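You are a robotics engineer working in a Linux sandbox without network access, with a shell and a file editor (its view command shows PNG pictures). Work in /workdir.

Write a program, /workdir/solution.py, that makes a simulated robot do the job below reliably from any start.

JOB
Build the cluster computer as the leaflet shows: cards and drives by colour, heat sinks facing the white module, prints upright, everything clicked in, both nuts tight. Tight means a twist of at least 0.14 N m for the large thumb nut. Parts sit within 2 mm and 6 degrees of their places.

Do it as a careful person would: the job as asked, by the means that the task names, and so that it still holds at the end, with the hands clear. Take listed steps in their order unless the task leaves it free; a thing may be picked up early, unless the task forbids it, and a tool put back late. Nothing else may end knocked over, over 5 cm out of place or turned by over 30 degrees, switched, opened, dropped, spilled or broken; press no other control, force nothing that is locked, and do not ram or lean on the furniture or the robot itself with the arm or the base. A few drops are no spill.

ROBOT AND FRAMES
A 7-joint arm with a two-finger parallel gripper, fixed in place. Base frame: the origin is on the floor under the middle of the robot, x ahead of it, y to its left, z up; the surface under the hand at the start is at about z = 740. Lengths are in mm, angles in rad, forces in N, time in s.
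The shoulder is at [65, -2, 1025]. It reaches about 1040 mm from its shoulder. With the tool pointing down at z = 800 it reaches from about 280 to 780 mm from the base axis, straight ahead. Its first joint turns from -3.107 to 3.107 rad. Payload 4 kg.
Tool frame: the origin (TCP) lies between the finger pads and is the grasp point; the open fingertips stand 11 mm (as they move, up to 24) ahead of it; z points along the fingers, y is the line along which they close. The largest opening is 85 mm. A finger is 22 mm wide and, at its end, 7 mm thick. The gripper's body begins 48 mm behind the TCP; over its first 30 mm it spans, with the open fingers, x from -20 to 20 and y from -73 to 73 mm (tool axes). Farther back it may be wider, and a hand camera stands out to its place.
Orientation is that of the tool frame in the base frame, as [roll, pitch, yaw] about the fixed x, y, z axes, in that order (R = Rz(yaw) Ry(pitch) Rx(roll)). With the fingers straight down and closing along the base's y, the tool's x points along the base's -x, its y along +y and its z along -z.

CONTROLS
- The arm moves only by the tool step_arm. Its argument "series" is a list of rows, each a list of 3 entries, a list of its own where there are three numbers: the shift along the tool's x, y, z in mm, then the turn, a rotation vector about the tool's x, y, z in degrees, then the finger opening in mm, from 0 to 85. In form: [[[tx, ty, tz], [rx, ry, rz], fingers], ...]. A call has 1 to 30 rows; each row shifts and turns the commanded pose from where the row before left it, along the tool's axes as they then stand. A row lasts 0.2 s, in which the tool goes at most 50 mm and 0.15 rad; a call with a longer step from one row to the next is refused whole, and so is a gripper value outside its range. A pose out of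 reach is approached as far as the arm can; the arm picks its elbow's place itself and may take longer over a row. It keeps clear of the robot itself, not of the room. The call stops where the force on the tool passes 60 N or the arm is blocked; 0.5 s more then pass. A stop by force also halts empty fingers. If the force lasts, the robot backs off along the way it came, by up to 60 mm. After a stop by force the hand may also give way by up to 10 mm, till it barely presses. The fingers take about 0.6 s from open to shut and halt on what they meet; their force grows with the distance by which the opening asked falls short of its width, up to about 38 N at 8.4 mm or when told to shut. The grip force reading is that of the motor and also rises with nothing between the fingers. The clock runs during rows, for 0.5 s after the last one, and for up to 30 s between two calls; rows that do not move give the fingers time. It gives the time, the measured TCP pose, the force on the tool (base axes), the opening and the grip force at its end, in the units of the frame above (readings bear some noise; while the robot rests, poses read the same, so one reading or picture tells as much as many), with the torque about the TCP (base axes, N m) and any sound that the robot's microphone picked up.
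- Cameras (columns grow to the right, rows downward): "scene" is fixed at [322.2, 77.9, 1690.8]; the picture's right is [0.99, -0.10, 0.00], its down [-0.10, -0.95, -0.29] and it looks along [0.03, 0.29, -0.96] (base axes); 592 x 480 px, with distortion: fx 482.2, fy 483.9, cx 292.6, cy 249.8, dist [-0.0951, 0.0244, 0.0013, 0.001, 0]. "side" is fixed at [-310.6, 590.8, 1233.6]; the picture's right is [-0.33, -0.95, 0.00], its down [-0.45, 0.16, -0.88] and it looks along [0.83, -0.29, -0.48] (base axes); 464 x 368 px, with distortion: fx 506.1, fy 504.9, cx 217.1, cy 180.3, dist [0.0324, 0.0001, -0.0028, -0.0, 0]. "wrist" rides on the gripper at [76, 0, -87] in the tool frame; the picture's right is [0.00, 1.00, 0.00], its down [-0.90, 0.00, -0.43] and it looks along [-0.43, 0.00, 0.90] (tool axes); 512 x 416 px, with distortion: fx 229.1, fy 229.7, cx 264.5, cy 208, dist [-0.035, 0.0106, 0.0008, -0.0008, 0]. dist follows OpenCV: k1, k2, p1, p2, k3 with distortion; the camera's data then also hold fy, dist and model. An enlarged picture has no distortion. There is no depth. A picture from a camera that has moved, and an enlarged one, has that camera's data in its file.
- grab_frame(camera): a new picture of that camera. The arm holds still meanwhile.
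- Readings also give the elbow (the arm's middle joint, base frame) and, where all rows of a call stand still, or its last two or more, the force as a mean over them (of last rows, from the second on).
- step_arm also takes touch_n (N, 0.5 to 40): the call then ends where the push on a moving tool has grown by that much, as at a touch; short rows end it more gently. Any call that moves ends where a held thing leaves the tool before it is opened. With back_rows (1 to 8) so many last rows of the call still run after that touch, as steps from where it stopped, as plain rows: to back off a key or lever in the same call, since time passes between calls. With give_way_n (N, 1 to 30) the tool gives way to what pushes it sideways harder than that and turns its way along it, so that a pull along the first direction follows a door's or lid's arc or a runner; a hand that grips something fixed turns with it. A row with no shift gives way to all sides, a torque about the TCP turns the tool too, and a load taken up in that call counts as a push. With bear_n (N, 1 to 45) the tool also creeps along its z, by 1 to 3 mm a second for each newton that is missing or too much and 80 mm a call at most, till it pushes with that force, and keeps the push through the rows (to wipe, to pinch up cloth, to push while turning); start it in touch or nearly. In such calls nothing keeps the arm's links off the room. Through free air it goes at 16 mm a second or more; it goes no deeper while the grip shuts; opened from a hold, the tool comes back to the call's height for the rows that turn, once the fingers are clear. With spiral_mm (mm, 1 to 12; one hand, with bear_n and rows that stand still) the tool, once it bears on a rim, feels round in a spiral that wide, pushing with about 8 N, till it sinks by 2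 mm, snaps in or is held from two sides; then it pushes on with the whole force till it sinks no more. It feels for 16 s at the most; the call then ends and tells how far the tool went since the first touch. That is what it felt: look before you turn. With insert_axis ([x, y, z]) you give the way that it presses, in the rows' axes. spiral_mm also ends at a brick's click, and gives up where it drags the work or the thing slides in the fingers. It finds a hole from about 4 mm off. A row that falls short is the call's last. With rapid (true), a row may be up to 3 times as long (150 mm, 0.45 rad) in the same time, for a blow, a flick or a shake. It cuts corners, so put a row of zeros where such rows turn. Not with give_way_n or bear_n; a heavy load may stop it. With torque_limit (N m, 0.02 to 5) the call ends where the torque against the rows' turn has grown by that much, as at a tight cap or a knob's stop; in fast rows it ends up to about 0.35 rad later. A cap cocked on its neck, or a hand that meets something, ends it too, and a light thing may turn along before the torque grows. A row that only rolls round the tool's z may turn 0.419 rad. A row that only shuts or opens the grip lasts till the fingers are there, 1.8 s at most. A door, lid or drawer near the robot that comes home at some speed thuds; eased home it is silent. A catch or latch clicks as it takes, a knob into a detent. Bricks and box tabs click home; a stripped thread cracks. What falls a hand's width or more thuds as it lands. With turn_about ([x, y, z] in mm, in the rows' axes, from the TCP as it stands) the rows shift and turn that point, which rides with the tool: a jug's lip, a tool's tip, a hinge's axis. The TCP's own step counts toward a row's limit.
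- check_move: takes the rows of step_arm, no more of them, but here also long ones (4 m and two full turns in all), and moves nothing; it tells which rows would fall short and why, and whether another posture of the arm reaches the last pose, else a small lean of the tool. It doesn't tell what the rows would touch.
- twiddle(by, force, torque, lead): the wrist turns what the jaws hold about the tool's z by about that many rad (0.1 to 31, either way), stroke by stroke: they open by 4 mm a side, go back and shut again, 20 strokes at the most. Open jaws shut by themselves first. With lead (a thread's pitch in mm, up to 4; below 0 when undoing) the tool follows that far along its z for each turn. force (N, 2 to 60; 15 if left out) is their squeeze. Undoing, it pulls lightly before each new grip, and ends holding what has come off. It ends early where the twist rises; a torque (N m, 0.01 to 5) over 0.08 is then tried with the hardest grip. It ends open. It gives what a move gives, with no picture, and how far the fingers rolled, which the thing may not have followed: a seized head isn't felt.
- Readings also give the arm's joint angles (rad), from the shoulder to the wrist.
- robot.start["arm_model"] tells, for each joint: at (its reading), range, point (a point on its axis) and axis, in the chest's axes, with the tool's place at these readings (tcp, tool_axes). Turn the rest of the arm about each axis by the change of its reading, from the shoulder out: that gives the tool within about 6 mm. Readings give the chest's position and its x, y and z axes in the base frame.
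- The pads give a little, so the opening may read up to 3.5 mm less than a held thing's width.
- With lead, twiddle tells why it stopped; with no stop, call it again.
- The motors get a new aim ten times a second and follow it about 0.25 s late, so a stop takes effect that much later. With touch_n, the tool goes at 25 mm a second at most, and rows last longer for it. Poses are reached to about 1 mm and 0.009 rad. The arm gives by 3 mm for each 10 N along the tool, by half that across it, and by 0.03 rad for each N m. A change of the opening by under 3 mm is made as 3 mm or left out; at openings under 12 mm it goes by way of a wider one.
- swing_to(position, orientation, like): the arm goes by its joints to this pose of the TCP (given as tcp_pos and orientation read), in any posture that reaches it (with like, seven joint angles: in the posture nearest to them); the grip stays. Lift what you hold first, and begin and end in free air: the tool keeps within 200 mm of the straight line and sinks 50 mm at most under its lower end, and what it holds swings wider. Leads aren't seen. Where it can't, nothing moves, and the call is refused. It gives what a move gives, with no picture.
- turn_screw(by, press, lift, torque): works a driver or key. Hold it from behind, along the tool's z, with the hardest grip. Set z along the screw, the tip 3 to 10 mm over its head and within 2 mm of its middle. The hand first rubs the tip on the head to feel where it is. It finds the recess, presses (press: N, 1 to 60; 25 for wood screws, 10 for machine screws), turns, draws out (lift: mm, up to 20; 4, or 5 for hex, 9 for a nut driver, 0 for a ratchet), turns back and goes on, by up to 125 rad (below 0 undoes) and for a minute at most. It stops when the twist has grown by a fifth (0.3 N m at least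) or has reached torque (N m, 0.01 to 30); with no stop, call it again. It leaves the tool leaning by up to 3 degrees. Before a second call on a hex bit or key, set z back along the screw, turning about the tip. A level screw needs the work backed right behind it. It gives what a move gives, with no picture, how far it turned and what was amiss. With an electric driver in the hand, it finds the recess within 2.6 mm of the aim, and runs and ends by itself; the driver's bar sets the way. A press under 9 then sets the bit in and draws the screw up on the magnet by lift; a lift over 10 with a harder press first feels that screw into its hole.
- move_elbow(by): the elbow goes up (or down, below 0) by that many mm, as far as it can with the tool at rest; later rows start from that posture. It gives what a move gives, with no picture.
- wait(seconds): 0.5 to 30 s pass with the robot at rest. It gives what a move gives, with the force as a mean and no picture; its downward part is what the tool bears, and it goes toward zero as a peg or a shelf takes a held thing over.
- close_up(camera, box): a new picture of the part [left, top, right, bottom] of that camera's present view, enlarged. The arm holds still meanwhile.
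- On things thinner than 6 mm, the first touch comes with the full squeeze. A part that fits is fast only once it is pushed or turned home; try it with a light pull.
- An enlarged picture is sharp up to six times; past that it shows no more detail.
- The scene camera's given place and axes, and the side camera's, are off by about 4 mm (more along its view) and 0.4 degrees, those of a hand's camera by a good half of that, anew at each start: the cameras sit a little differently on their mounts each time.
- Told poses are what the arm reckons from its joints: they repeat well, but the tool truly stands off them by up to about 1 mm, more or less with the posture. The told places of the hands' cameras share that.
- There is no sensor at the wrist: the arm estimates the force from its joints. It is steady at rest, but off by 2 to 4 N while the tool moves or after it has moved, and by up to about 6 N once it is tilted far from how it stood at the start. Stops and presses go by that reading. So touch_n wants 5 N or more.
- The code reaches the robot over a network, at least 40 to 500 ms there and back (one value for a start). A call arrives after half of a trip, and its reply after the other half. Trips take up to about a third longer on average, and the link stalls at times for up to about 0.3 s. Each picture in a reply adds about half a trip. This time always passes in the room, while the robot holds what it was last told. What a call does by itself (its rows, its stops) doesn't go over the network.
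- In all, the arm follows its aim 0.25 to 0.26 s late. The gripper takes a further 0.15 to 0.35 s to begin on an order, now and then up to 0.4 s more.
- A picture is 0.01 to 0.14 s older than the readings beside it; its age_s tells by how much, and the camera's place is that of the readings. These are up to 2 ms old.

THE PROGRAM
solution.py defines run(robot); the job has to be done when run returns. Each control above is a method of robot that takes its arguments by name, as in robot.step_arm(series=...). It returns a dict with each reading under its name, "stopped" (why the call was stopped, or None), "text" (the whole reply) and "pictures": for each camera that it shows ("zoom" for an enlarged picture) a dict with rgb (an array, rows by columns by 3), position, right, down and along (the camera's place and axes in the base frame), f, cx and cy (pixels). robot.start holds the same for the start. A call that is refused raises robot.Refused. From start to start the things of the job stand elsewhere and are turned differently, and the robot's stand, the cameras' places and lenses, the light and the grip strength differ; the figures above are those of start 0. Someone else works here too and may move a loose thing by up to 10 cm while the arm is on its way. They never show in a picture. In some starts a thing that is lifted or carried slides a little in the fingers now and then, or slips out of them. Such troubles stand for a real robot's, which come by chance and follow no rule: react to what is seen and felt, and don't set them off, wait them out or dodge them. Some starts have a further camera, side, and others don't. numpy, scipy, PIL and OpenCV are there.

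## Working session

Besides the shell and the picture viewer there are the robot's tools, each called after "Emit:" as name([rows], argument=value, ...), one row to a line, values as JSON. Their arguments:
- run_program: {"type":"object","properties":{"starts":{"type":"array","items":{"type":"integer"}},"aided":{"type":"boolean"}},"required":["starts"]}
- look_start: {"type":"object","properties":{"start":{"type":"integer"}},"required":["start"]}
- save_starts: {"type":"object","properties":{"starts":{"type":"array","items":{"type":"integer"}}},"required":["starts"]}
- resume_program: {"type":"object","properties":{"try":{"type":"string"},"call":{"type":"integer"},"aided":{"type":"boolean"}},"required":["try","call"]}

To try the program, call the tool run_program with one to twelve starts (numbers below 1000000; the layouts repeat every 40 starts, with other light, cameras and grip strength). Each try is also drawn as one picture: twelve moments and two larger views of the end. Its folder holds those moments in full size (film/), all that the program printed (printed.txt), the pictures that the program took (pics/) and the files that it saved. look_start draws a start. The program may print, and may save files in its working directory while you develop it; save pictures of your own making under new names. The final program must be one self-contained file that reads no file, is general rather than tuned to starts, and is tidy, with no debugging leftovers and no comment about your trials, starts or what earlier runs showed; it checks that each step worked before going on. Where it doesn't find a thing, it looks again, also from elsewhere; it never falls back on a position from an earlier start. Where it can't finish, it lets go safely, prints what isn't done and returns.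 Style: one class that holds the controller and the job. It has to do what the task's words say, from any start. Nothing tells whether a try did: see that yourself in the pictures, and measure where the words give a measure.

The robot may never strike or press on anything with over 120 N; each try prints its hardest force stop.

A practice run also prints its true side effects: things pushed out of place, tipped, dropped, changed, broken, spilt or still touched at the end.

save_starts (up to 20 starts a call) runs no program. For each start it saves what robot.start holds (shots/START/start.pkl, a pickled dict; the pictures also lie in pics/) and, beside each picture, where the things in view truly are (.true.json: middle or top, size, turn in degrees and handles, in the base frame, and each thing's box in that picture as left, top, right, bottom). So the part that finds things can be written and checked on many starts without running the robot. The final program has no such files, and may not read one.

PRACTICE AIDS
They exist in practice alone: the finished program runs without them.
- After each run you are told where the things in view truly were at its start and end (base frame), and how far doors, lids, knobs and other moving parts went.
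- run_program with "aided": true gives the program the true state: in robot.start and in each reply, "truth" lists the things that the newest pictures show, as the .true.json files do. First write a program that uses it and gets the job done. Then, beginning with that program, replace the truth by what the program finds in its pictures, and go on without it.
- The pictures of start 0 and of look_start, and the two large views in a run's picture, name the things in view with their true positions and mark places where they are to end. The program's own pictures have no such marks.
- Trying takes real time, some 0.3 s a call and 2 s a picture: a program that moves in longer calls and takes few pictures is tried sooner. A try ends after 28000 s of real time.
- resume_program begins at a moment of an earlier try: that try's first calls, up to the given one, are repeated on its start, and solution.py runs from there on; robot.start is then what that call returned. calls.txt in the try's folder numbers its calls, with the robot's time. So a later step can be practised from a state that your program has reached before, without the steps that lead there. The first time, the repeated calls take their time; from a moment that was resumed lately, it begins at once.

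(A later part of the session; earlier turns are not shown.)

```bash
cd /workdir; sed -n 1,400p src/d_job.py
```

```text
# ---------------------------------------------------------------- the controller and the job

SURE = 0.48        # the rating from which a sighting counts as the thing itself
LIGHT_TOUCH = 8.0  # N
NUT_TWIST = 0.22   # N m, safely over what counts as tight
NUT_PITCH = 0.7    # mm
REGRIP = 3.0       # what setting a part down, or turning it in the fingers, counts against an awkward grip


class Trouble(Exception):
    """A step that didn't work out."""


class Builder:
    """Moves the arm, looks through its cameras and builds the kit, one part after the other."""

    def __init__(self, robot):
        self.robot = robot
        self.table = 740.0
        self.chassis = None
        self.chassis_shape = chassis_shape()
        self.parts = kit()
        self.leaflets = []
        self.surveys = 0
        self.held = self.hold = self.in_hand = self.gripped = None
        self.stage = self.ground = None
        self.snags = []
        self.clicked = False
        self.sightings = []
        self.camera_error = np.eye(4)
        self.bias = np.zeros(3)
        self.mat = None
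        self.note(robot.start)
        self.gap = min(85.0, robot.start['finger_gap'])
        wrist = robot.start['pictures']['wrist']
        self.mount = inv(self.tool) @ self.camera_pose(wrist)
        self.lens = self.view_of(wrist)

    # ------------------------------------------------------------ moving

    def note(self, reply):
        """Takes in the readings of a reply, and notices the loss of a held part."""
        self.state = reply
        self.tool = pose(reply['tcp_pos'] + self.bias, Rotation.from_euler('xyz', reply['orientation']).as_matrix())
        self.listen(reply)
        if self.held and (reply['finger_gap'] < self.hold.width - 5 or 'left the tool' in (reply['stopped'] or '')):
            part, self.held = self.held, None
            part.at, part.hint, part.upset, part.decoys = None, self.tool[:3, 3], True, []
            raise Trouble('it slipped out of the fingers')

    def listen(self, reply):
        self.clicked |= any(line.startswith('heard') and ('snap' in line or 'click' in line)
                            for line in reply['text'].splitlines())

    def follow(self, poses, **options):
        """Leads the tool through closely spaced poses; tells whether it got to the last one."""
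        poses = [self.tool] + poses
        steps = [offset(a, b) for a, b in zip(poses, poses[1:])]
        rows = [[step[:3].round(3).tolist(), np.degrees(step[3:]).round(3).tolist(), float(self.gap)] for step in steps]
        for first in range(0, len(rows), 30):
            self.note(self.robot.step_arm(series=rows[first:first + 30], **options))
            miss = offset(poses[min(first + 30, len(rows))], self.tool)
            if self.state['stopped'] or norm(miss[:3]) > 8 or norm(miss[3:]) > 0.05:
                return False
        return True

    def move(self, *goals, stride=45.0, pause=0, **options):
        """Moves the tool to one pose after the other, then rests for some rows."""
        poses = [self.tool]
        for goal in goals:
            twist = np.clip(self.state['joint angles'][6], -1, 1) if len(poses) == 1 else 0.0
            poses += path(poses[-1], goal, stride, twist)
        return self.follow(poses[1:] + [poses[-1]] * pause, **options)

    def nudge(self, goal, **options):
        """A fine move; it leaves out a turn that is too small for the arm to make."""
        if norm(offset(self.tool, goal)[3:]) < 0.009:
            point = self.in_hand[:3, 3] if self.held else np.zeros(3)
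            goal = pose(apply(goal, point) - apply(self.tool, point)) @ self.tool
        return self.move(goal, **options)

    def set_gap(self, gap):
        self.gap = gap
        self.move(pause=1)

    def draw_back(self, distance):
        """Takes the hand up and out; a second go makes up for a stop by the force that is still on it."""
        clear = drawn_in(backed(self.tool, distance))
        return self.move(clear, stride=20) or self.move(clear, stride=20)

    def aloft(self, tool, extra=0.0):
        """The pose over a given one at which the hand and its load pass over all but the leaflets."""
        tops = [apply(at, body.corners)[:, 2].max() for body, at in self.surroundings(tall=False)]
        lowest = min(apply(at, body.corners)[:, 2].min() for body, at in self.load(tool))
        return drawn_in(raised(tool, max(max(tops + [self.table + 100]) + 20 + extra - lowest, 0)))

    def load(self, tool):
        """The hand and what it holds, each as a shape and its pose."""
        if self.held:
            return [(hand_shape(self.hold.width), tool), (self.held.shape, tool @ self.in_hand)]
        return [(hand_shape(round(self.gap)), tool)]

    def clear_of_leaflets(self, tool):
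        return all(clearance(body, at, self.leaflets) > 10 for body, at in self.load(tool))

    def travel(self, goal):
        """Goes to a pose by way of free air."""
        step = offset(self.tool, goal)
        way = [goal]
        if norm(step[:3]) > 25 or norm(step[3:]) > 0.2:
            for extra in range(0, 200, 40):
                way = [self.aloft(self.tool, extra), self.aloft(goal, extra), goal]
                if all(map(self.clear_of_leaflets, path(way[0], way[1], 25)[:-1])):
                    break
        if not self.move(*way):
            raise Trouble('the arm was held up on its way')

    def swing(self, tool):
        """Goes to a pose in free air by the joints, so that the elbow ends up straight over the arm."""
        direction, *_, twist = posture(tool)
        try:
            self.note(self.robot.swing_to(position=tool[:3, 3].tolist(),
                                          orientation=Rotation.from_matrix(tool[:3, :3]).as_euler('xyz').tolist(),
                                          like=[direction, 0.4, 0.0, 1.4, 0.0, 1.3, twist]))
        except self.robot.Refused:
            self.travel(tool)

    # ------------------------------------------------------------ looking

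    @staticmethod
    def camera_pose(picture):
        axes = np.c_[picture['right'], picture['down'], picture['along']]
        return pose(picture['position'], Rotation.from_matrix(axes).as_matrix())

    def view_of(self, picture):
        return SimpleNamespace(camera=self.camera_pose(picture), f=picture['f'], cover=[], rgb=picture['rgb'],
                               maps={}, mat=self.mat, range=picture['position'][2] - self.table,
                               centre=np.array([picture['cx'], picture['cy']]),
                               image=cv2.GaussianBlur(picture['rgb'].astype(np.float32), (0, 0), 1.0))

    def look(self, points):
        """An enlarged picture from the wrist that shows these points."""
        self.lens.camera = self.tool @ self.mount
        size = np.array(self.lens.image.shape[1::-1])
        pixels = np.clip(project(self.lens, points), 0, size)
        middle, half = (pixels.max(0) + pixels.min(0)) / 2, np.maximum(np.ptp(pixels, axis=0) / 2 + 4, size / 12)
        return self.enlarge(np.r_[np.clip(middle - half, 0, size - 40), np.clip(middle + half, 40, size)])

    def look_round(self, bottom=0.57):
        """Two enlarged pictures that show what the wrist camera sees past the fingers."""
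        size = np.tile(self.lens.image.shape[1::-1], 2)
        return [self.enlarge(size * (left, bottom - 0.57, left + 0.57, bottom)) for left in (0, 0.43)]

    def enlarge(self, box):
        reply = self.robot.close_up(camera='wrist', box=[int(value) for value in box])
        self.listen(reply)
        view = self.view_of(reply['pictures']['zoom'])
        view.told = view.camera
        self.reckon(view.told)
        view.tool = self.tool
        view.camera = view.told @ self.camera_error
        view.cover = [(hand_shape(round(min(self.state['finger_gap'], 85)), False), self.tool)] + self.leaflets
        return view

    def reckon(self, camera):
        """Reconciles the tool's readings with the told places of the wrist camera, which are steadier."""
        self.sightings.append((self.tool[:3, :3], camera[:3, 3] - self.state['tcp_pos'],
                               self.tool[:3, :3].T @ camera[:3, :3]))
        turns, gaps, mounts = map(np.array, zip(*self.sightings))
        terms = np.vstack([np.c_[turn, np.eye(3)] for turn in turns] + [0.2 * np.eye(6)[:3]])
        solution = np.linalg.lstsq(terms, np.r_[gaps.ravel(), 0.2 * CAMERA_MOUNT], rcond=None)[0]
        self.mount, self.bias = pose(solution[:3], Rotation.from_matrix(mounts.mean(0)).as_matrix()), solution[3:]
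        self.tool = camera @ inv(self.mount)

    def viewpoint(self, target, twist, height, slant=0.15):
        """The tool pose from which the camera, about this high over a point, has it well clear of the fingers."""
        for height in height + np.arange(0, 200, 25):
            tool = pointing_down((0, 0, 0), bearing(target) + twist)
            tool[:3, 3] = target + height * Z - apply(tool @ self.mount, (0, 0, 0)) + slant * height * tool[:3, 0]
            tool = leaned(tool, target)
            if all(clearance(body, at, self.surroundings()) > 10 for body, at in self.load(tool)):
                break
        return tool

    def peer(self, target, twist, height):
        """Pictures of the table round a point."""
        self.travel(self.viewpoint(target, twist, height))
        return self.look_round()

    # ------------------------------------------------------------ knowing where things are

    def surroundings(self, apart_from=None, tall=True):
        """The known things on the table, each as a shape and its pose."""
        things = [(part.shape, part.at) for part in self.parts
                  if part.at is not None and part is not apart_from and part is not self.held]
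        if self.chassis is not None:
            things.append((self.chassis_shape, self.chassis))
        return things + (self.leaflets if tall else [])

    def assembly(self):
        """The chassis with all that is built into it, as one shape."""
        return joined([(self.chassis_shape, np.eye(4))] + [(part.shape, part.seat) for part in self.parts if part.done])

    def place_chassis(self, at):
        self.chassis = pose(np.r_[at[:2, 3], self.table], heading(at) * Z)
        for part in self.parts:
            if part.seated:
                part.at = self.chassis @ part.seat

    def spot_chassis(self, views, centre, radius):
        """Searches pictures for the chassis; tells whether they show it."""
        places = search(model('chassis', self.assembly(), self.chassis_shape.solids[0]), [np.eye(4)], views, centre,
                        radius, ())
        if places and places[0].score > 0.4:
            self.place_chassis(places[0].at)
            return True
        return False

    def find_chassis(self):
        """Looks for the chassis, first in the direction in which the scene camera looks."""
        scene = self.camera_pose(self.robot.start['pictures']['scene'])
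        ahead = bearing(apply(scene, (self.table - scene[2, 3]) / scene[2, 2] * Z))
        for turn, radius in ((0, 500), (-0.5, 560), (0.5, 560), (0, 380), (-1.1, 480), (1.1, 480), (0, 660)):
            spot = apply(pose(SHOULDER * (1, 1, 0), (ahead + turn) * Z), (radius, 0, self.table))
            self.swing(self.viewpoint(spot, 0, 420))
            views = self.look_round()
            for view in views:
                view.mat = mat_tone(views)
            if self.spot_chassis(views, spot, 400):
                return
        raise Trouble('the chassis is nowhere to be seen')

    def calibrate(self):
        """Measures the chassis from several sides, and with it how the wrist camera sits on its mount."""
        centre = apply(self.chassis, (0, 10, 10))
        views = []
        for twist, height in ((-2.0, 230), (-0.7, 290), (0.7, 230), (2.0, 290)):
            self.travel(self.viewpoint(centre, twist, height))
            views.append(self.look(bounds(self.chassis_shape, self.chassis, 5)))
            if len(views) == 1:
                self.chassis = fit(self.chassis_shape, self.chassis, views, (), (10, 10, 1, 0.001, 0.001, 0.1),
                                   widths=(6, 3, 1.5, 0.8)).at
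        stiffness = np.diag(np.array([20, 20, 0.5, 1e-4, 1e-4, 0.1, 3, 3, 3, 0.005, 0.005, 0.005]) ** -2.0)
        start, step = pose(np.r_[self.chassis[:2, 3], self.table], heading(self.chassis) * Z), np.zeros(12)
        for width in (2.5, 1.5, 0.8, 0.5, 0.3):
            searches = [edge_search(self.chassis_shape, self.chassis, view, (), 3 * width) for view in views]
            for _ in range(4):
                normal, pull = stiffness.copy(), -stiffness @ step
                for found in filter(None, searches):
                    error, trust = edge_errors(found, self.chassis, width)
                    slopes = np.c_[edge_slopes(found, self.chassis, self.chassis),
                                   -edge_slopes(found, self.chassis, found.view.camera)]
                    normal += (slopes.T * trust * 0.15 / width) @ slopes
                    pull += (slopes.T * trust * 0.15 / width) @ error
                step += np.linalg.solve(normal, pull)
                self.chassis, self.camera_error = moved(start, step[:6]), moved(np.eye(4), step[6:])
                for view in views:
                    view.camera = view.told @ self.camera_error
        self.table, self.mat = self.chassis[2, 3], mat_tone(views)

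    def look_about(self):
        """Pictures from all round the chassis, each time from other places."""
        centre = self.chassis[:3, 3]
        frame = pose(centre, (bearing(centre) + 0.35 * (self.surveys % 3)) * Z)
        self.surveys += 1
        places = ((-100, 160, 0), (70, 220, 0.6), (230, 150, 0), (230, -130, 0), (60, -170, -0.6), (-100, -130, 0))
        return [view for outward, left, twist in places for view in self.peer(apply(frame, (outward, left, 0)), twist, 400)]

    def survey(self):
        """Looks for the leaflets and the loose parts."""
        centre, views = self.chassis[:3, 3], self.look_about()
        while self.surveys == 1 and len(self.leaflets) < 3 and (at := leaflet(views, centre)) is not None:
            self.leaflets.append((leaflet_shape(130, 3), at))
            for view in views:
                view.cover.append(self.leaflets[-1])
                view.maps.pop('open', None)
        self.review(views, centre, 480, 0.3)
        self.identify([part for part in self.parts if part.at is None and not part.upset], views, centre, 480)

    def review(self, views, centre, radius, least):
        """Checks the loose parts round a point against new pictures; a falling part may have knocked them."""
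        for part in self.parts:
            if part.at is not None and not part.seated and norm((part.at[:3, 3] - centre)[:2]) < radius:
                found = resettle(part, views, self.surroundings(apart_from=part))
                if found.score < least:
                    part.at, part.hint = None, part.at[:3, 3]
                elif found.knocked:
                    part.at, part.upset = found.at, True

    def identify(self, parts, views, centre, radius):
        """Gives lost parts the best rated places in the pictures; like parts tend to stand together."""
        def rank(pair):
            found, part = pair
            company = any(other.kind == part.kind and 15 < norm((near.at - found.at)[:3, 3]) < 100
                          for near, other in pairs if near.score > 0.4)
            return norm((found.at[:3, 3] - centre)[:2]) / 2000 - found.score - 0.15 * company

        others = self.surroundings()
        places = {part.name: part for part in parts}
        places = {name: search(part, [pose(part.stand * Z)], views, centre, radius, others) for name, part in places.items()}
        pairs = [(found, part) for part in parts for found in places[part.name] if found.score > 0.15]
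        doubtful = set()
        for found, part in sorted(pairs, key=rank):
            if part.at is None and id(part) not in doubtful and not taken(part, found.at, self.surroundings()):
                if found.score > SURE:
                    part.at, part.hint = found.at, None
                else:
                    part.hint = found.at[:3, 3]
                    doubtful.add(id(part))
        for part in parts:
            if part.at is not None and back_to_front(part, part.at, views, self.surroundings(apart_from=part)):
                part.at = part.at @ pose(turn=np.pi * Z)
            if all(other.at is not None for other in parts if other.name == part.name) and not part.decoys:
                part.decoys = [apply(found.at, part.key.centre) for found in places[part.name]
                               if norm((found.at - part.at)[:3, 3]) > 30 and not taken(part, found.at, self.surroundings())]

    def examine(self, part, guess):
        """Looks closely, from three sides, at a part that may lie in any way; gives the best rated pose or None."""
        middle, views = apply(guess, part.shape.middle), []
        for twist in (-2.0, 0.0, 2.0):
            self.travel(self.viewpoint(middle, twist, 230, 0.45))
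            views.append(self.look(middle + SIGNS * (part.shape.radius + 8)))
        places = search_fallen(part, views, np.r_[middle[:2], self.table], part.shape.radius + 20,
                               self.surroundings(apart_from=part), [guess])
        return places[0] if places and places[0].score > SURE else None

    def track_down(self, part, views, centre, radius):
        """Examines the places where pictures seem to show a fallen part, and gives it the best of them."""
        tried, results = [], []
        for found in search_fallen(part, views, centre, radius, self.surroundings(apart_from=part)):
            middle = apply(found.at, part.shape.middle)
            if found.score > 0.2 and len(tried) < 4 and all(norm(middle - other) > 30 for other in tried):
                tried.append(middle)
                results += filter(None, [self.examine(part, found.at)])
                if results and results[-1].score > 0.68:
                    break
        if results:
            part.at = max(results, key=lambda found: found.score).at

    def inspect_hint(self, part):
        """Takes a closer look round the place where a part may be."""
        if part.at is None and part.hint is not None:
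            spot, part.hint = np.r_[part.hint[:2], self.table], None
            views = []
            for twist in (-1.7, 0.0, 1.7) if part.upset else (-1.0, 1.0):
                self.travel(self.viewpoint(spot, twist, 310, 0.35))
                views += self.look_round(0.7)
            if part.upset:
                self.review(views, spot, 130, 0.45)
                self.track_down(part, views, spot, 220)
            else:
                self.identify([part], views, spot, 180)

    def hunt(self, part):
        """Looks for a part until its place is known: first where it may be, then all over the mat."""
        hint = part.hint
        self.inspect_hint(part)
        if part.at is None and not part.upset:
            self.survey()
            self.inspect_hint(part)
            if part.at is None:
                part.hint, part.upset, part.decoys = hint, True, []
                self.inspect_hint(part)
        if part.at is None:
            self.track_down(part, self.look_about(), self.chassis[:3, 3], 420)
        if part.at is None:
            part.hint, part.upset, part.decoys = hint, False, []
            raise Trouble('it is nowhere to be seen')

    # ------------------------------------------------------------ choosing a grip

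    def strain(self, tool, gap, others, lift):
        """How awkward a tool pose is: infinite if it is out of reach or the hand has no room there."""
        hand = hand_shape(round(gap))
        if (hand.corners @ tool[2, :3]).min() + tool[2, 3] < self.table + 0.5:
            return np.inf
        if not (in_reach(tool) and in_reach(backed(tool, lift))):
            return np.inf
        room = 8.0
        for back in (0, 25, 55) if others else ():
            room = clearance(hand, backed(tool, back), others, room)
            if room < 0.5:
                return np.inf
        snags = sum(1 + 1.5 * (snag[:3, 2] @ tool[:3, 2] > 0.95) for snag in self.snags
                    if norm(apply(snag, 20 * Z) - apply(tool, 20 * Z)) < 12 and abs(snag[:3, 1] @ tool[:3, 1]) > 0.97)
        return (8 - room) / 8 + 2 * lean(tool) + max(0, abs(posture(tool)[5]) - 2.2) + snags

    def strain_on_mat(self, tool, gap, others=()):
        """Like strain, with regard to all that the map of the table shows under the back of the hand."""
        cost = self.strain(tool, gap, others, 30)
        if cost < np.inf:
            points = hand_shape(round(gap)).skin[::4]
            cost += crowding(self.ground, apply(tool, points[points[:, 2] < -10])) / 100
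        return cost

    def best_pose(self, part, at, tool, gap, lift):
        """Of the like poses of a part at a place, the least awkward for a given hold, and how awkward it is."""
        others = self.surroundings(apart_from=part)
```

```bash
cd /workdir; sed -n 400,800p src/d_job.py
```

```text
        others = self.surroundings(apart_from=part)
        choices = [at @ pose(turn=2 * np.pi * turn / part.turns * Z) for turn in range(part.turns)]
        choices.sort(key=lambda choice: abs(posture(choice @ tool)[5] - posture(self.tool)[5]))
        best = (np.inf, None)
        for rank, choice in enumerate(choices):
            if best[0] > 0.05 * rank:
                cost = 0.05 * rank + self.strain(choice @ tool, gap, others, lift)
                best = min(best, (cost, choice), key=lambda pair: pair[0])
        return best

    def strain_at_seat(self, part, tool, width):
        return self.best_pose(part, self.chassis @ part.seat, tool, width + 6, part.entry + 10)[0]

    def plan(self, part):
        """Chooses the hold that suits both where a part is and its seat, or else the first step of a detour."""
        best, least, self.stage = None, np.inf, None
        for hold in sorted(part.holds, key=lambda hold: hold.cost):
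            if hold.cost < least and part.at[2, 2] > 0.8:
                cost, source = self.best_pose(part, part.at, hold.grip, hold.gap, 30)
                if hold.cost + cost < least:
                    cost += self.strain_at_seat(part, hold.tool, hold.width)
                    if hold.cost + cost < least:
                        best, least = (hold, source), hold.cost + cost
        if best:
            self.hold, part.at = best
        elif not (part.upset and self.plan_detour(part)):
            part.at, part.hint, part.upset = None, part.at[:3, 3], True
            raise Trouble('the hand has no room to take it')

    def plan_detour(self, part):
        """Finds the easiest chain of grips and of stages on the mat that leads to a part's seat; tells if there is one."""
        others = self.surroundings(apart_from=part)
        if self.ground is None:
            self.ground = ground_map(self.look_about(), self.chassis[:3, 3], others)
        final = [hold for hold in part.holds if not hold.rolled]
        ways, finish = [], []
        for number, hold in enumerate(final + part.spare):
            if distance(apply(inv(hold.tool), part.shape.skin), hand_shape(hold.width + 1).solids) > 0.2:
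                cost = self.strain_at_seat(part, hold.tool, hold.width) if number < len(final) else np.inf
                ways.append(hold)
                finish.append(min(cost, REGRIP) if part.pivots and number < len(final) else cost)
        stages = [pose(spot, bearing(spot) * Z + yaw * Z) @ resting(part, up)
                  for spot in self.ground.spots for up in part.ups for yaw in np.arange(8) * np.pi / 4]
        steps = np.array([[hold.cost + self.strain_on_mat(stage @ hold.tool, hold.gap) for hold in ways] for stage in stages])
        steps = steps.reshape(-1, len(ways))
        steps += np.array([crowding(self.ground, apply(stage, part.shape.skin[::4])) / 100 for stage in stages])[:, None]
        worth = finish
        for _ in range(4):
            onward = steps + (steps + worth).min(1, keepdims=True) + REGRIP
            worth = np.minimum(finish, onward.min(0, initial=np.inf))
        least = np.inf
        for k in np.argsort(worth):
            hold = ways[k]
            if hold.cost + worth[k] + self.strain(part.at @ hold.grip, hold.gap, (), 30) < least:
                cost = hold.cost + worth[k] + self.strain_on_mat(part.at @ hold.grip, hold.gap, others)
                stage = None if worth[k] == finish[k] else stages[onward[:, k].argmin()]
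                if cost < least and (stage is None or self.strain(stage @ hold.tool, hold.gap, others, 30) < np.inf):
                    least, self.hold, self.stage = cost, hold, stage
        return least < np.inf

    # ------------------------------------------------------------ taking a part

    def confirm(self, part, between_fingers=False):
        """Checks in a close picture that a loose part is still where it was seen, and refines its pose.

        Tells whether it has changed only a little. Between the fingers, too little shows to judge its colours.
        """
        spread = 2.0 if between_fingers else 4.0
        view = self.look(bounds(part.shape, part.at, 2 * spread))
        found = settle(part, part.at, [view], self.surroundings(apart_from=part), spread)
        if found.support < 0.4 or not between_fingers and (found.support < 0.53 or found.match < 0.15):
            part.decoys.append(apply(part.at, part.key.centre))
            part.at, part.hint = None, part.at[:3, 3]
            raise Trouble('it is not where it was seen')
        step, part.at = offset(part.at, found.at), found.at
        return norm(step[:3]) < 2 * spread and norm(step[3:]) < 0.2

    def take(self, part):
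        """Picks a part up."""
        self.clicked = False
        if abs(self.state['joint angles'][2]) > 0.8:
            self.move(self.aloft(self.tool, 60))
            self.swing(self.tool)
        if part.at is None:
            self.hunt(part)
        for _ in range(3):
            self.plan(part)
            self.gap = self.hold.gap
            self.travel(drawn_in(backed(part.at @ self.hold.grip, 55)))
            if self.confirm(part):
                break
        if not part.upset:
            self.move(backed(part.at @ self.hold.grip, 30))
        if not self.nudge(part.at @ self.hold.grip, touch_n=LIGHT_TOUCH):
            if self.tool[2, 3] - (part.at @ self.hold.grip)[2, 3] > 1.5:
                self.snags.append(part.at @ self.hold.grip)
                raise Trouble('the fingers met something beside it')
        if not self.confirm(part, between_fingers=True):
            raise Trouble('it does not lie as it seemed to')
        if norm(offset(self.tool, part.at @ self.hold.grip)[:3]) > 1.8:
            self.nudge(part.at @ self.hold.grip, touch_n=LIGHT_TOUCH)
        step = offset(self.hold.grip, inv(part.at) @ self.tool) * (1, 0, 1, 0, 1, 0)
        self.set_gap(0.0)
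        if not -4 < self.state['finger_gap'] - self.hold.width < 2.5:
            raise Trouble('the fingers did not close on it squarely')
        self.held, self.in_hand = part, inv(moved(self.hold.tool, step))
        self.gripped = self.in_hand
        way_out = part.at[:3, 2] if part.at[2, 2] > 0.8 and part.kind != 'backplane' else Z
        if not self.move(pose((part.stand + 15) * way_out) @ self.tool, stride=10):
            raise Trouble('it would not come up')

    def check_heat_sink(self):
        """Makes sure which way round the held card is."""
        part = self.held
        self.move(self.aloft(self.tool))
        view = self.look(bounds(part.shape, self.tool @ self.in_hand, 8))
        if fins_misplaced(self.feel(view, ()).at, view):
            half_turn = pose(turn=np.pi * Z)
            part.at, self.in_hand, self.gripped = part.at @ half_turn, self.in_hand @ half_turn, self.gripped @ half_turn

    def feel(self, view, others):
        """Measures how the held part sits between the fingers, where it may have slid."""
        def fitted(start, spread, widths):
            return fit(self.held.shape, start, [view], others, spread, frame, widths)

        frame, start = view.tool @ pose(15 * Z), view.tool @ self.gripped
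        found = fitted(start, (1.0, 0.7, 1.0, 0.01, 0.02, 0.01), (1.0, 0.5, 0.3))
        slid = max((fitted(frame @ pose(down * Z, pitch * Y) @ inv(frame) @ start, (4, 0.7, 4, 0.04, 0.1, 0.01),
                           (3.0, 1.5, 0.7, 0.3)) for down in (0, 6) for pitch in (0, -0.2, 0.2)),
                   key=lambda other: other.support)
        if slid.support > max(found.support + 0.07, 0.4):
            found, self.gripped = slid, inv(view.tool) @ slid.at
        self.in_hand = inv(view.tool) @ found.at
        return found

    def let_go(self):
        """Opens the fingers and draws them back."""
        self.held = None
        self.set_gap(self.hold.width + 6)
        self.draw_back(45)

    def lower_to(self, at):
        """Brings the held part to a pose in which it rests on something, until it touches."""
        part = self.held
        self.travel(drawn_in(raised(at @ inv(self.in_hand), part.stand + 25)))
        self.feel(self.look(bounds(part.shape, self.tool @ self.in_hand, 8)), ())
        if self.nudge(raised(at @ inv(self.in_hand), part.stand + 5), touch_n=LIGHT_TOUCH):
            self.move(raised(self.tool, -part.stand - 15), touch_n=LIGHT_TOUCH, stride=3)

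    def set_down(self, at):
        """Leaves the held part at a pose in which it rests."""
        part = self.held
        self.lower_to(at)
        part.at, self.stage = self.tool @ self.in_hand, None
        self.let_go()
        if part.upset:
            found = self.examine(part, part.at)
            part.at, part.hint = found and found.at, part.at[:3, 3]

    def straighten(self):
        """Stands the held part on the mat and swings the hand up over it, so that the pads turn on its sides."""
        part, hand = self.held, inv(self.in_hand)
        if self.ground is None:
            self.ground = ground_map(self.look_about(), self.chassis[:3, 3], self.surroundings())
        body = part.shape.solids[0]
        side = body.centre + body.half * [(x, 0, z) for x in np.linspace(-0.7, 0.7, 7) for z in np.linspace(-1, 1, 21)]
        aside, _, ahead = apply(self.in_hand, side).T
        pivot = np.average(side, 0, 1e-6 + (abs(aside) < 10) * (ahead < finger_reach(self.hold.width)))
        swing = np.arctan2(hand[0, 2], -hand[2, 2]) * Y
        others = self.surroundings()
        self.lower_to(min((pose(spot, yaw * Z) for spot in self.ground.spots for yaw in np.arange(12) * np.pi / 6),
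                          key=lambda at: sum(self.strain_on_mat(at @ about(pivot, share * swing) @ hand, self.hold.width, others)
                                             for share in (0, 1))))
        at, hand = self.tool @ self.in_hand, inv(self.in_hand)
        self.follow([raised(at, -1 - 2.5 * share) @ about(pivot, share * swing) @ hand for share in np.linspace(0, 1, 14)])
        self.gripped = self.in_hand = inv(self.tool) @ at
        self.move(raised(self.tool, 25))
        self.feel(self.look(bounds(part.shape, self.tool @ self.in_hand, 15)), ())

    # ------------------------------------------------------------ building a part in

    def sight(self, seat, reach=1.0):
        """Measures the held part and its seat in one picture; gives the tool pose that has the part seated."""
        part, assembly = self.held, self.assembly()
        around = apply(self.chassis @ seat, 25 * reach * np.array([X, Y, -X, -Y]))
        view = self.look(np.vstack([around] + [bounds(part.shape, at, 3) for at in (self.tool @ self.in_hand, self.chassis @ seat)]))
        held = self.feel(view, [(assembly, self.chassis)])
        found = fit(assembly, self.chassis, [view], [(part.shape, held.at)],
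                    (reach, reach, 0.3, 0.002, 0.002, 0.005 * reach), self.chassis @ seat, (reach, reach / 2, 0.5, 0.3))
        if found.support < 0.36 and reach > 1:
            centre = self.chassis[:3, 3]
            if not self.spot_chassis(self.peer(centre, posture(self.tool)[5], 380), centre, 180):
                raise Trouble('the chassis is not where it was')
            raise Trouble('the chassis has been moved')
        self.place_chassis((found.at + self.chassis) / 2)
        return found.at @ seat @ inv(self.in_hand)

    def short_of(self, seated):
        """How far the held part is from its seat: sideways, and in height."""
        step = (self.tool @ self.in_hand - seated @ self.in_hand)[:3, 3]
        return norm(step[:2]), step[2]

    def bring(self, part):
        """Carries the held part to the chassis and lines it up just over its seat; gives that seat."""
        for _ in range(2):
            cost, goal = self.best_pose(part, self.chassis @ part.seat, inv(self.in_hand), self.hold.width, part.entry + 5)
            if goal is None or cost == np.inf:
                self.set_down(part.at)
                raise Trouble('it has slid too far in the fingers')
            seat, before = inv(self.chassis) @ goal, self.in_hand
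            self.travel(self.aloft(raised(goal, part.entry + 10) @ inv(self.in_hand)))
            seated = self.sight(seat, 2.0)
            if norm(offset(before, self.in_hand) / (3, 3, 3, 0.05, 0.05, 0.05)) < 1:
                break
        self.move(raised(seated, max(self.short_of(seated)[1] - 25, part.entry + 10)))
        for _ in range(4):
            if not self.nudge(raised(seated, part.entry + 3), stride=15, touch_n=LIGHT_TOUCH):
                self.draw_back(8)
            seated = self.sight(seat)
            if self.short_of(seated)[0] < 0.6:
                break
        return seat

    def push(self, force):
        """Pushes straight down up to a force."""
        self.move(raised(self.tool, -0.3 * force - 10), stride=2, touch_n=force)

    def feel_in(self, force):
        """Feels round for the opening under the held part, then pushes."""
        self.move(pause=5, bear_n=force, spiral_mm=3.0, insert_axis=(self.tool[:3, :3].T @ -Z).tolist())

    def insert(self, part):
        """Sets the held part into its seat, as far as the grip can push it, and lets go."""
        if part.kind == 'card':
            self.check_heat_sink()
        if part.pivots and self.in_hand[2, 2] > -0.95 and self.strain_at_seat(part, inv(self.in_hand), self.hold.width) > REGRIP:
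            self.straighten()
        seat = self.bring(part)
        self.clicked = False
        self.move(raised(self.tool, -part.entry - 12), touch_n=LIGHT_TOUCH, stride=5)
        short = self.short_of(self.sight(seat))[1]
        if short > part.snug and not self.clicked:
            self.feel_in(10)
            short = self.short_of(self.sight(seat))[1]
        allowed = part.snug
        if part.snap and short < part.snug:
            grip = self.in_hand
            self.push(part.snap)
            if not self.clicked:
                short = self.short_of(self.sight(seat))[1]
                if short > 3 and norm((self.in_hand - grip)[:3, 3]) < 2.5:
                    self.feel_in(part.snap)
                    short, allowed = self.short_of(self.sight(seat))[1], 3.0
        if short > allowed and not self.clicked:
            raise Trouble('it would not go into its seat')
        part.seated, part.at = True, self.chassis @ part.seat if self.clicked else self.tool @ self.in_hand
        self.let_go()

    def check_seat(self, part):
        """Looks whether a part that was lost over its seat has dropped into it."""
        seat = self.chassis @ part.seat
        if part.at is None and part.hint is not None and norm((part.hint - seat[:3, 3])[:2]) < 50:
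            self.travel(self.viewpoint(apply(seat, part.shape.middle), np.clip(posture(self.tool)[5], -2, 2), 220, 0.35))
            view, others = self.look(bounds(part.shape, seat, 12)), self.surroundings()
            found = max((fit(part.shape, raised(seat, height), [view], others, (0.7, 0.7, 2, 0.02, 0.02, 0.02))
                         for height in (0, part.snug - 1.5)), key=lambda found: found.support)
            if found.support > 0.53 and colour_match(part.shape, found.at, [view], others) > 0.25:
                part.seated, part.at, part.hint = True, found.at, None

    def height_in_seat(self, part):
        """Checks that a part which was let go stands in its seat; tells how far over its end place."""
        view = self.look(bounds(part.shape, part.at, 8))
        found = fit(part.shape, part.at, [view], self.surroundings(apart_from=part), (0.7, 0.7, 2, 0.02, 0.02, 0.02),
                    widths=(2.0, 1.0, 0.5, 0.3))
        if found.support < 0.3:
            part.seated, part.at, part.hint, part.upset = False, None, part.at[:3, 3], True
            raise Trouble('it did not stay in its seat')
        return found.at[2, 3] - (self.chassis @ part.seat)[2, 3]

    def press_home(self, part):
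        """Presses with shut fingers on a part that stands in its seat."""
        top = pointing_down((SLOTS['green'] * (part.kind == 'backplane'), 0, part.shape.corners[:, 2].max() + finger_reach(0)), 0)
        tool = min((self.chassis @ part.seat @ top @ pose(turn=turn * Z) for turn in (0, np.pi)),
                   key=lambda tool: abs(posture(tool)[5] - posture(self.tool)[5]) + 10 * (not in_reach(tool)))
        self.gap = 0.0
        self.travel(raised(tool, 30))
        self.move(raised(tool, -6), touch_n=LIGHT_TOUCH, stride=5)
        for force in (30, 40):
            if not self.clicked:
                self.push(force)
        self.draw_back(15)
        part.at = self.chassis @ part.seat
        self.gap = self.hold.width + 6
        self.draw_back(25)

    def tighten(self, part):
        """Runs a nut down its rod in rolls that keep within the wrist's turn, until it resists twice in a row."""
        rod, resisted = (self.chassis @ part.seat)[:3, 3], 0
        for _ in range(24):
            self.gap = 28.0
            tool = pointing_down(np.r_[rod[:2], part.at[2, 3] + 2.5 + finger_reach(20)], bearing(rod) + 2.0)
            if norm(self.tool[:3, 3] - tool[:3, 3]) > 10:
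                self.travel(raised(tool, 20))
            roll = posture(self.tool)[5] - posture(tool)[5]
            self.follow([self.tool @ pose(turn=share * roll * Z) for share in np.linspace(0, 1, 2 + int(abs(roll) / 0.4))])
            if not self.move(tool, touch_n=LIGHT_TOUCH):
                raise Trouble('the fingers met something beside it')
            self.note(self.robot.twiddle(by=4.0, lead=NUT_PITCH, torque=NUT_TWIST))
            part.at = raised(part.at, -NUT_PITCH * self.state['fingers rolled'] / (2 * np.pi))
            part.at[2, 3] = max(part.at[2, 3], rod[2])
            stopped = self.state['stopped'] or ''
            if stopped and 'twist' not in stopped:
                raise Trouble(stopped)
            resisted = resisted + 1 if stopped else 0
            if resisted == 2:
                self.draw_back(45)
                return
        raise Trouble('it would not come tight')

    def secure(self, part):
        """Does what a part in its seat still needs, and checks the outcome."""
        self.height_in_seat(part)
        if part.kind == 'nut':
            self.tighten(part)
        elif part.snap and not self.clicked:
            self.press_home(part)
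        else:
            return
        height = self.height_in_seat(part)
        if height > 3 and not self.clicked:
            part.seated, part.at = part.kind == 'nut', raised(self.chassis @ part.seat, height)
            raise Trouble('it stands too high')

    # ------------------------------------------------------------ the job

    def build_in(self, part):
        """Takes one part to its place; after a mishap it clears the hand and goes on from how things stand."""
        self.ground, self.snags, mishaps = None, [], 0
        for _ in range(18):
            try:
                self.check_seat(part)
                if not part.seated:
                    if not self.held:
                        self.take(part)
                    if self.stage is not None:
                        self.set_down(self.stage)
                        continue
                    self.insert(part)
                self.secure(part)
                part.done, part.at = True, self.chassis @ part.seat
                return
            except Trouble as trouble:
                print(f'{part.name}: {trouble}')
                mishaps += 1
                self.recover(part, mishaps % 3 == 0)
        raise Trouble(f'the {part.name} could not be built in')

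    def recover(self, part, start_over):
        """Takes the hand out of harm's way; to start over, it puts its load back and will try another hold."""
        try:
            if not self.held and self.hold:
                self.set_gap(max(self.gap, self.hold.width + 6))
            self.draw_back(part.entry + 10 if self.held else 45)
            if self.hold and start_over and not part.seated:
                self.hold.cost += 2
                part.upset = True
                if self.held:
                    self.set_down(part.at)
                elif part.at is not None:
                    part.at, part.hint = None, part.at[:3, 3]
        except Trouble as trouble:
            print(f'{part.name}: {trouble}')

    def build(self):
        try:
            self.find_chassis()
            self.calibrate()
            self.survey()
            for part in self.parts:
                self.inspect_hint(part)
            for part in self.parts:
                self.build_in(part)
        except Trouble as trouble:
            print(f'Stopping: {trouble}.')
        self.retire()
        missing = [part.name for part in self.parts if not part.done]
        print(f'Not built in: {", ".join(missing)}.' if missing else 'The cluster computer is built.')

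    def retire(self):
        """Leaves the hand empty and high over the work."""
        try:
            if self.held:
                self.set_down(self.held.at)
            self.move(self.aloft(self.tool, 80))
        except Trouble as trouble:
            print(f'While clearing the hand: {trouble}.')


def run(robot):
    Builder(robot).build()
```

```bash
cd /workdir; cat w/quick.py w/drop2.py w/devlog.py w/mk.sh w/ed.py w/fs.py w/tg.py w/tf.py; ls runs | tail -30
```

```text
class Quick(Dev):
    def tighten(s, part):
        if START % 4 == 0 and part is s.parts[13]: return Dev.tighten(s, part)
        s.clicked = True
class Dropper(Quick):
    todo = ()
    def travel(s, goal):
        if s.held and not s.held.upset and [p is s.held for p in s.parts].index(True) in s.todo: s.drop(goal)
        Dev.travel(s, goal)
    def check_heat_sink(s):
        if not s.held.upset and [p is s.held for p in s.parts].index(True) in s.todo: s.drop(s.aloft(raised(s.chassis @ s.held.seat, 30) @ inv(s.in_hand)))
        Dev.check_heat_sink(s)
    def drop(s, goal):
        part = s.held; k = [p is part for p in s.parts].index(True); s.todo = [j for j in s.todo if j != k]
        rng = np.random.default_rng(START * 100 + k); way = [s.aloft(s.tool), s.aloft(goal)]
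        poses = [s.tool] + path(s.tool, way[0], 45) + path(way[0], way[1], 45)
        row = int(rng.choice([0, 1, 1, 2, 2, 3, 3, 4, 5])); poses = poses[:row + 6]; log('DROP', part.name, 'row', row)
        steps = [offset(a, b) for a, b in zip(poses, poses[1:])]
        rows = [[st[:3].round(3).tolist(), np.degrees(st[3:]).round(3).tolist(), 0.0 if i < row else s.hold.width + 14.0] for i, st in enumerate(steps)]
        s.held = None; s.gap = s.hold.width + 14.0; s.note(s.robot.step_arm(series=rows))
        part.at, part.hint, part.upset, part.decoys = None, poses[min(row + 1, len(poses) - 1)][:3, 3], True, []
        raise Trouble('DROPPED')


# ===== development only
import time, pickle, os, traceback, sys
np.set_printoptions(suppress=True, precision=2, linewidth=220)
START = int(os.getcwd().split('start')[-1]) if 'start' in os.getcwd() else 0
LOG = open('log.txt', 'w'); T0 = time.time(); CNT = SimpleNamespace(call=0, pic=0, fit=0); _print = print
def log(*a): _print(*a, file=LOG, flush=True)
def print(*a): log('!!!', f'#{CNT.call}', *a); _print(*a)
def deg(v): return np.round(np.asarray(v) * [1, 1, 1, 57.3, 57.3, 57.3], 2)
def pp(f): return np.r_[f[:3, 3], np.degrees([heading(f), np.arccos(min(1, abs(f[2, 2])))])].round(1)
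def pq(part, f): return f'{apply(f, part.shape.middle).round(0)} up {f[2, :3].round(2)}'
def extra(st):
    known = ('clock', 'tcp_pos', 'orientation', 'force', 'wrist_torque', 'finger_gap', 'grasp_force', 'joint', 'elbow', 'chest', 'mean force', 'stops so far')
    return ' | '.join(l for l in st['text'].split('\n') if not l.startswith(known))
class Spy:
    def __init__(s, r): s.r = r; s.start = r.start; s.Refused = r.Refused
    def __getattr__(s, n):
        def f(**k):
            CNT.call += 1; out = getattr(s.r, n)(**k)
            if n == 'close_up' and out.get('truth'):
                for t in out['truth']['things'] if isinstance(out['truth'], dict) else out['truth']: TRUTH[t['name'], tuple(t['centre'])] = (CNT.call, t)
            if n not in ('close_up', 'grab_frame', 'step_arm'): log(f'  #{CNT.call}', n, {a: np.round(b, 2).tolist() for a, b in k.items() if a != 'series'}, out.get('tcp_pos'), 'F', out.get('force'), 'T', out.get('wrist_torque'), out.get('finger_gap'), f"t={out.get('clock')}", extra(out))
            elif n == 'step_arm' and extra(out): log(f'  #{CNT.call} says', extra(out).replace('the force on the tool changed by as much as was asked; the commanded pose now lies on the row\'s line, as far along as the tool got', 'touch'))
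            elif 'heard' in out['text']: log(f'  #{CNT.call} says', out['text'])
            return out
        return f
_fit = fit
def overlay(v, items, others=()):
    im = np.clip(v.rgb * 1.25, 0, 255).astype(np.uint8)
    for th, at, col in items:
        pl = edges_in_view(th, at, v, others)[0]
        for p in project(v, apply(at, pl)): cv2.circle(im, (int(p[0] * 16), int(p[1] * 16)), 13, col, -1, cv2.LINE_AA, 4)
    return im
def mark(v, thing, at, others=()):
    if not hasattr(v, 'n'): return
    base = getattr(v, 'drawn', None); im = overlay(v, [(thing, at, (255, 0, 255) if base is None else (0, 255, 255))], others)
    if base is not None: im = np.where((im != np.clip(v.rgb * 1.25, 0, 255).astype(np.uint8)).any(2)[..., None], im, base)
    v.drawn = im; os.makedirs('ov', exist_ok=True); cv2.imwrite(f'ov/{v.n:03d}.jpg', im[..., ::-1])
FITS = []
def fit(thing, at, views, others, spread, frame=None, *a, **k):
    r = _fit(thing, at, views, others, spread, frame, *a, **k)
    who = sys._getframe(1).f_code.co_name
    if who == 'fitted': FITS.append(r)
    elif who not in ('settle', 'leaflet'):
        log(f'    fit[{who}] pic{getattr(views[-1], "n", "?")} step', deg(r.step), f'sup {r.support:.2f} n {r.seen:.0f} at', pp(r.at)); mark(views[-1], thing, r.at, others)
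    return r
_settle = settle
def settle(part, at, views, others, *a):
    r = _settle(part, at, views, others, *a)
    if sys._getframe(1).f_code.co_name == 'confirm':
        log(f'    confirm pic{views[-1].n} step', deg(offset(at, r.at)), f'sup {r.support:.2f} match {r.match:.2f} n {r.seen:.0f} at', pp(r.at)); mark(views[-1], part.shape, r.at, others)
    return r
_search = search
def search(part, *a):
    r = _search(part, *a); seen = []
    if sys._getframe(1).f_code.co_name == 'search_fallen': return r
    for f in r:
        if all(norm((f.at - g.at)[:3, 3]) > 8 for g in seen): seen.append(f)
    log('    search', part.name, ' | '.join(f'{f.score:.2f} ({f.support:.2f}/{f.match:.2f}) {pp(f.at)[[0, 1, 3]].round()}' for f in seen[:3])); return r
_fallen = search_fallen
FALLEN = []
def search_fallen(part, views, centre, radius, others, starts=()):
    t0 = time.process_time(); r = _fallen(part, views, centre, radius, others, starts); seen = []
    for f in r:
        if all(norm(apply(f.at, part.shape.corners) - apply(g.at, part.shape.corners)).max() > (8 if starts else 60) for g in seen): seen.append(f)
    log(f'    fallen pics {views[0].n}-{views[-1].n} {time.process_time() - t0:.0f}s', ' | '.join(f'{f.score:.2f} ({f.support:.2f}/{f.match:.2f}) {pq(part, f.at)}' for f in seen[:3]), 'TRUE', true_of(part, centre))
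    FALLEN.append(dict(name=part.name, views=[v.n for v in views], centre=centre, radius=radius, starts=list(starts), best=r[0].at if r else None, true=true_of(part, centre), parts=[p.at if p is not part else None for p in ME[0].parts])); pickle.dump(FALLEN, open('fallen.pkl', 'wb'))
    if r and starts:
        for v in views: mark(v, part.shape, r[0].at, others)
    return r
TRUTH = {}; ME = []
def true_of(part, centre):
    T = [t for k, (n, t) in TRUTH.items() if t['name'].split()[-1] == part.kind and (' ' not in part.name or t['name'].split()[0] == part.name.split()[0]) and CNT.call - n < 12]
    return [(t['centre'], t['tilt'], t['yaw']) for t in sorted(T, key=lambda t: norm(np.array(t['centre']) - centre))]
_fins = fins_misplaced
def fins_misplaced(at, view):
    side = np.sign(apply(inv(at), view.camera[:3, 3])[0]); heights = np.arange(31, 46, 0.3)
    levels = tones(sample(view.image, project(view, apply(at, np.array([[(10 * side, y, z) for y in range(-12, 13)] for z in heights])))))[..., 0].mean(1)
    levels -= np.polyval(np.polyfit(heights, levels, 2), heights); r = _fins(at, view)
    log(f'    fins pic{view.n} side {side} ripple {abs(np.mean(levels * np.exp(2j * np.pi * heights / FIN_PITCH))):.3f}', 'FLIPPED' if r else ''); return r
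KEEP = ('at', 'hint', 'decoys', 'seated', 'done', 'upset')
class Dev(Builder):
    def __init__(s, robot, state=None):
        spy = Spy(robot); ME.append(s)
        if state: spy.start = {**robot.start, 'pictures': pickle.load(open('/workdir/shots/0/start.pkl', 'rb'))['pictures']}
        Builder.__init__(s, spy)
        if state: s.restore(f'/workdir/runs/{state}.pkl'); s.note(robot.start)
    def follow(s, poses, **k):
        goal = poses[-1]; ok = None
        try: ok = Builder.follow(s, poses, **k)
        finally: log(f'  #{CNT.call} move', pp(goal), 'miss', deg(offset(goal, s.tool)), {a: b for a, b in k.items() if a != 'insert_axis'} or '', 'F', s.state['force'], 'gap', s.state['finger_gap'], f"t={s.state['clock']}", '' if ok else 'STOP')
        return ok
    def enlarge(s, *a, **k):
        v = Builder.enlarge(s, *a, **k); CNT.pic += 1; v.n = CNT.call
        os.makedirs('views', exist_ok=True)
        pickle.dump(dict(n=v.n, camera=v.camera, told=v.told, f=v.f, centre=v.centre, rgb=v.rgb, tool=v.tool, gap=s.state['finger_gap'], chassis=s.chassis, in_hand=s.in_hand, gripped=s.gripped, mat=s.mat, leaflets=[l[1] for l in s.leaflets], held=s.held and s.held.name, parts=[(p.name, p.at, p.done) for p in s.parts]), open(f'views/{v.n:03d}.pkl', 'wb'))
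        return v
    def save(s, tag):
        d = {k: v for k, v in vars(s).items() if k not in ('robot', 'parts', 'held', 'state', 'chassis_shape', 'leaflets')}
        d['_parts'] = [{k: v for k, v in vars(p).items() if k in KEEP} for p in s.parts]; d['_leaflets'] = [l[1] for l in s.leaflets]
        d['_held'] = None if s.held is None else [p is s.held for p in s.parts].index(True)
        d['_call'] = CNT.call; pickle.dump(d, open(f'state_{tag}.pkl', 'wb')); log(f'== saved {tag} at call {CNT.call} t={s.state["clock"]} real {time.time() - T0:.0f} cpu {time.process_time():.0f} joints', s.state['joint angles'])
    def restore(s, f):
        d = pickle.load(open(f, 'rb'))
        for p, q in zip(s.parts, d.pop('_parts')): vars(p).update(q)
        CNT.call = d.pop('_call'); h = d.pop('_held'); s.held = None if h is None else s.parts[h]; s.leaflets = [(leaflet_shape(130, 3), at) for at in d.pop('_leaflets')]
        vars(s).update(d); s.state = s.robot.start
    def build_in(s, part):
        k = [p is part for p in s.parts].index(True); s.save(str(k)); log('=====', k, part.name); Builder.build_in(s, part)
    def recover(s, part, *a):
        s.save(f'c{CNT.call}'); Builder.recover(s, part, *a)
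    def carry_on(s, last=99):
        try:
            for k, part in enumerate(s.parts):
                if not part.done and k <= last: s.build_in(part)
        except Trouble as trouble: print(f'Stopping: {trouble}.')
        s.retire()
    def orbit(s, heights=(260, 290, 260, 290)):
        centre = apply(s.chassis, (0, 10, 20)); V = []
        for twist, h in zip((-2.0, -0.7, 0.7, 2.0), heights):
            s.travel(s.viewpoint(centre, twist, h)); V.append(s.look(bounds(s.assembly(), s.chassis, 3))); log('orbit', V[-1].n)
        ch = _fit(s.chassis_shape, s.chassis, V, [(p.shape, p.at) for p in s.parts if p.done], (2, 2, 1, .002, .002, .01)).at
        for p in s.parts:
            if p.done:
                r = _fit(p.shape, ch @ p.seat, V, s.surroundings(apart_from=p), (2, 2, 3, .03, .03, .03 if p.turns < 3 else 1e-4)); log('   END', p.name, deg(r.step), f'sup {r.support:.2f} n {r.seen:.0f}')
    def feel(s, view, others):
        FITS.clear(); g = s.gripped; r = Builder.feel(s, view, others)
        log(f'    feel pic{view.n} sup {FITS[0].support:.2f} wide {max(f.support for f in FITS[1:]):.2f} n {r.seen:.0f} in hand', deg(offset(s.hold.tool, inv(s.in_hand))), 'SLID' if s.gripped is not g else ''); mark(view, s.held.shape, r.at, others); return r
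    def sight(s, seat, *a):
        m = Builder.sight(s, seat, *a); log('    sight miss', deg(offset(m @ s.in_hand, s.tool @ s.in_hand))); return m
    def height_in_seat(s, part):
        h = Builder.height_in_seat(s, part); log(f'    height in seat {h:.1f} clicked {s.clicked}'); return h
    def plan(s, part):
        t0 = time.process_time(); Builder.plan(s, part); h = s.hold
        log('    plan', h.width, h.tool[:3, 3], f'cost {h.cost:.2f} gap {h.gap}', posture(part.at @ h.grip), f'{time.process_time() - t0:.1f}s', 'along', h.tool[:3, 2], 'STAGE ' + pq(part, s.stage) + f' lean {np.degrees(lean(s.stage @ h.tool)):.0f}' if s.stage is not None else '')
    def straighten(s):
        log('    straighten from', s.in_hand[2, :3], inv(s.in_hand)[:3, 3]); Builder.straighten(s); log('    straightened to', s.in_hand[2, :3], inv(s.in_hand)[:3, 3])
    def calibrate(s):
        Builder.calibrate(s); log('calibrated', pp(s.chassis), deg(offset(np.eye(4), s.camera_error)), s.mat)
    def survey(s):
        log('survey'); Builder.survey(s); log('  leaflets', [pp(l[1]) for l in s.leaflets], 'unknown', [p.name for p in s.parts if p.at is None])
def guarded(f):
    try: f()
    except Exception: log(traceback.format_exc()); _print('EXC', traceback.format_exc().splitlines()[-1])
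#!/bin/bash
cat /workdir/src/[a-d]_*.py /workdir/w/devlog.py - > /workdir/solution.py
A,B,C,D=['/workdir/src/'+x for x in ('a_geom.py','b_parts.py','c_find.py','d_job.py')]
def sub(f, old, new):
    s=open(f).read(); assert s.count(old)==1, (s.count(old), old[:70]); open(f,'w').write(s.replace(old,new))
def between(f, a, b, new):
    s=open(f).read(); i=s.index(a); j=s.index(b,i+1); open(f,'w').write(s[:i]+new+s[j:])
from crops import *
import time
def cases(pattern='02[7-9]*|03*'):
    out=[]
    for d in sorted(x for p in pattern.split('|') for x in glob.glob('/workdir/runs/'+p)):
        try: F=pickle.load(open(d+'/fallen.pkl','rb'))
        except Exception: continue
        for e in F: e['run']=d.split('/')[-1]; out.append(e)
    return out
def setup(e):
    P=kit(); V=views_of(e['run'],e['views']); k=[i for i,p in enumerate(P) if p.name==e['name'] and e['parts'][i] is None][0]
    others=[(q.shape,at) for q,at in zip(P,e['parts']) if at is not None]+[(chassis_shape(),V[0].chassis)]
    return P[k],V,others
from fs import *
C=cases(); sel=eval(sys.argv[1]) if len(sys.argv)>1 else range(len(C))
for i in sel:
    e=C[i]
    for a,b in ((5,162),(165,211)):
        if a<=i<=b: e["parts"]=pickle.load(open(f"/tmp/parts{a}.pkl","rb"))
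    p,V,others=setup(e); t0=time.time()
    R=search_fallen(p,V,e['centre'],e['radius'],others,[] if len(sys.argv)>2 else e['starts'])
    T=[t for t in e['true'] if not any(o is not None and q.name==p.name and norm(apply(o,q.shape.middle)-t[0])<5 for q,o in zip(kit(),e['parts']))] if p.kind in('guide','pillar') else e['true']
    if not T: print(i,p.name,'no truth',f'{R[0].score:.2f}' if R else ''); continue
    c,tilt,yaw=T[0]
    def err(f): return norm(apply(f.at,p.shape.middle)-c), abs(np.degrees(np.arccos(f.at[2,2]))-tilt)
    good=[f for f in R if err(f)[0]<4.5 and (err(f)[1]<7 or p.kind in('pillar','fan','plate'))]; bad=[f for f in R if err(f)[0]>30]; amb=[f for f in R if not any(f is g for g in good+bad)]
    ok=bool(good) and good[0] is R[0]
    print(i,e['run'][-3:],e['views'][0],p.name,f"r{e['radius']:.0f} t{tilt} d{norm((e['centre']-c)[:2]):.0f}",'ok  ' if ok else 'FAIL',f'good {good[0].score:.2f} err {err(good[0])[0]:.1f} {err(good[0])[1]:.0f}' if good else 'good -',f'near {amb[0].score:.2f} {err(amb[0])[0]:.0f} {err(amb[0])[1]:.0f}' if amb else '',f'far {bad[0].score:.2f}' if bad else '',f'{time.time()-t0:.0f}s',flush=True)
from td0 import *
import time
S=samples(); ids=eval(sys.argv[1]); out=[]
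for i in ids:
    e=S[i]; t=e['t']; P=kit(); p=P[e['k']]
    if t is None: continue
    V=views_of(e['run'],range(e['views'][0],e['views'][1]+1)); others=[(q.shape,at) for q,at in zip(P,e['parts']) if at is not None]+[(chassis_shape(),V[0].chassis)]
    t0=time.time(); R=search_fallen(p,V,e['spot'],220,others); c=np.array(t['centre'])
    def err(f): return norm(apply(f.at,p.shape.middle)-c), abs(np.degrees(np.arccos(f.at[2,2]))-t['tilt'])
    good=[f for f in R if err(f)[0]<4 and (err(f)[1]<7 or p.kind in('pillar','fan','plate'))]; bad=[f for f in R if err(f)[0]>30]; amb=[f for f in R if not any(f is g for g in good+bad)]
    ok=bool(good) and good[0] is R[0]
    print(i,p.name,f"t{t['tilt']}",'ok  ' if ok else 'FAIL',f'good {good[0].score:.2f} ({good[0].support:.2f}/{good[0].match:.2f}) err {err(good[0])[0]:.1f} {err(good[0])[1]:.0f}' if good else 'good -',f'near {amb[0].score:.2f} {err(amb[0])[0]:.0f} {err(amb[0])[1]:.0f}' if amb else '',f'far {bad[0].score:.2f}' if bad else '',f'{time.time()-t0:.0f}s',flush=True)
022_start210
022_start217
022_start221
023_start210
024_start249
024_start254
024_start258
024_start259
024_start260
024_start261
024_start263
024_start272
025_start268
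025_start273
025_start279
025_start281
025_start283
025_start284
025_start291
025_start294
025_start299
025_start301
026_start0
026_start15
026_start2
026_start40
026_start5
026_start80
027_start15
027_start40
```

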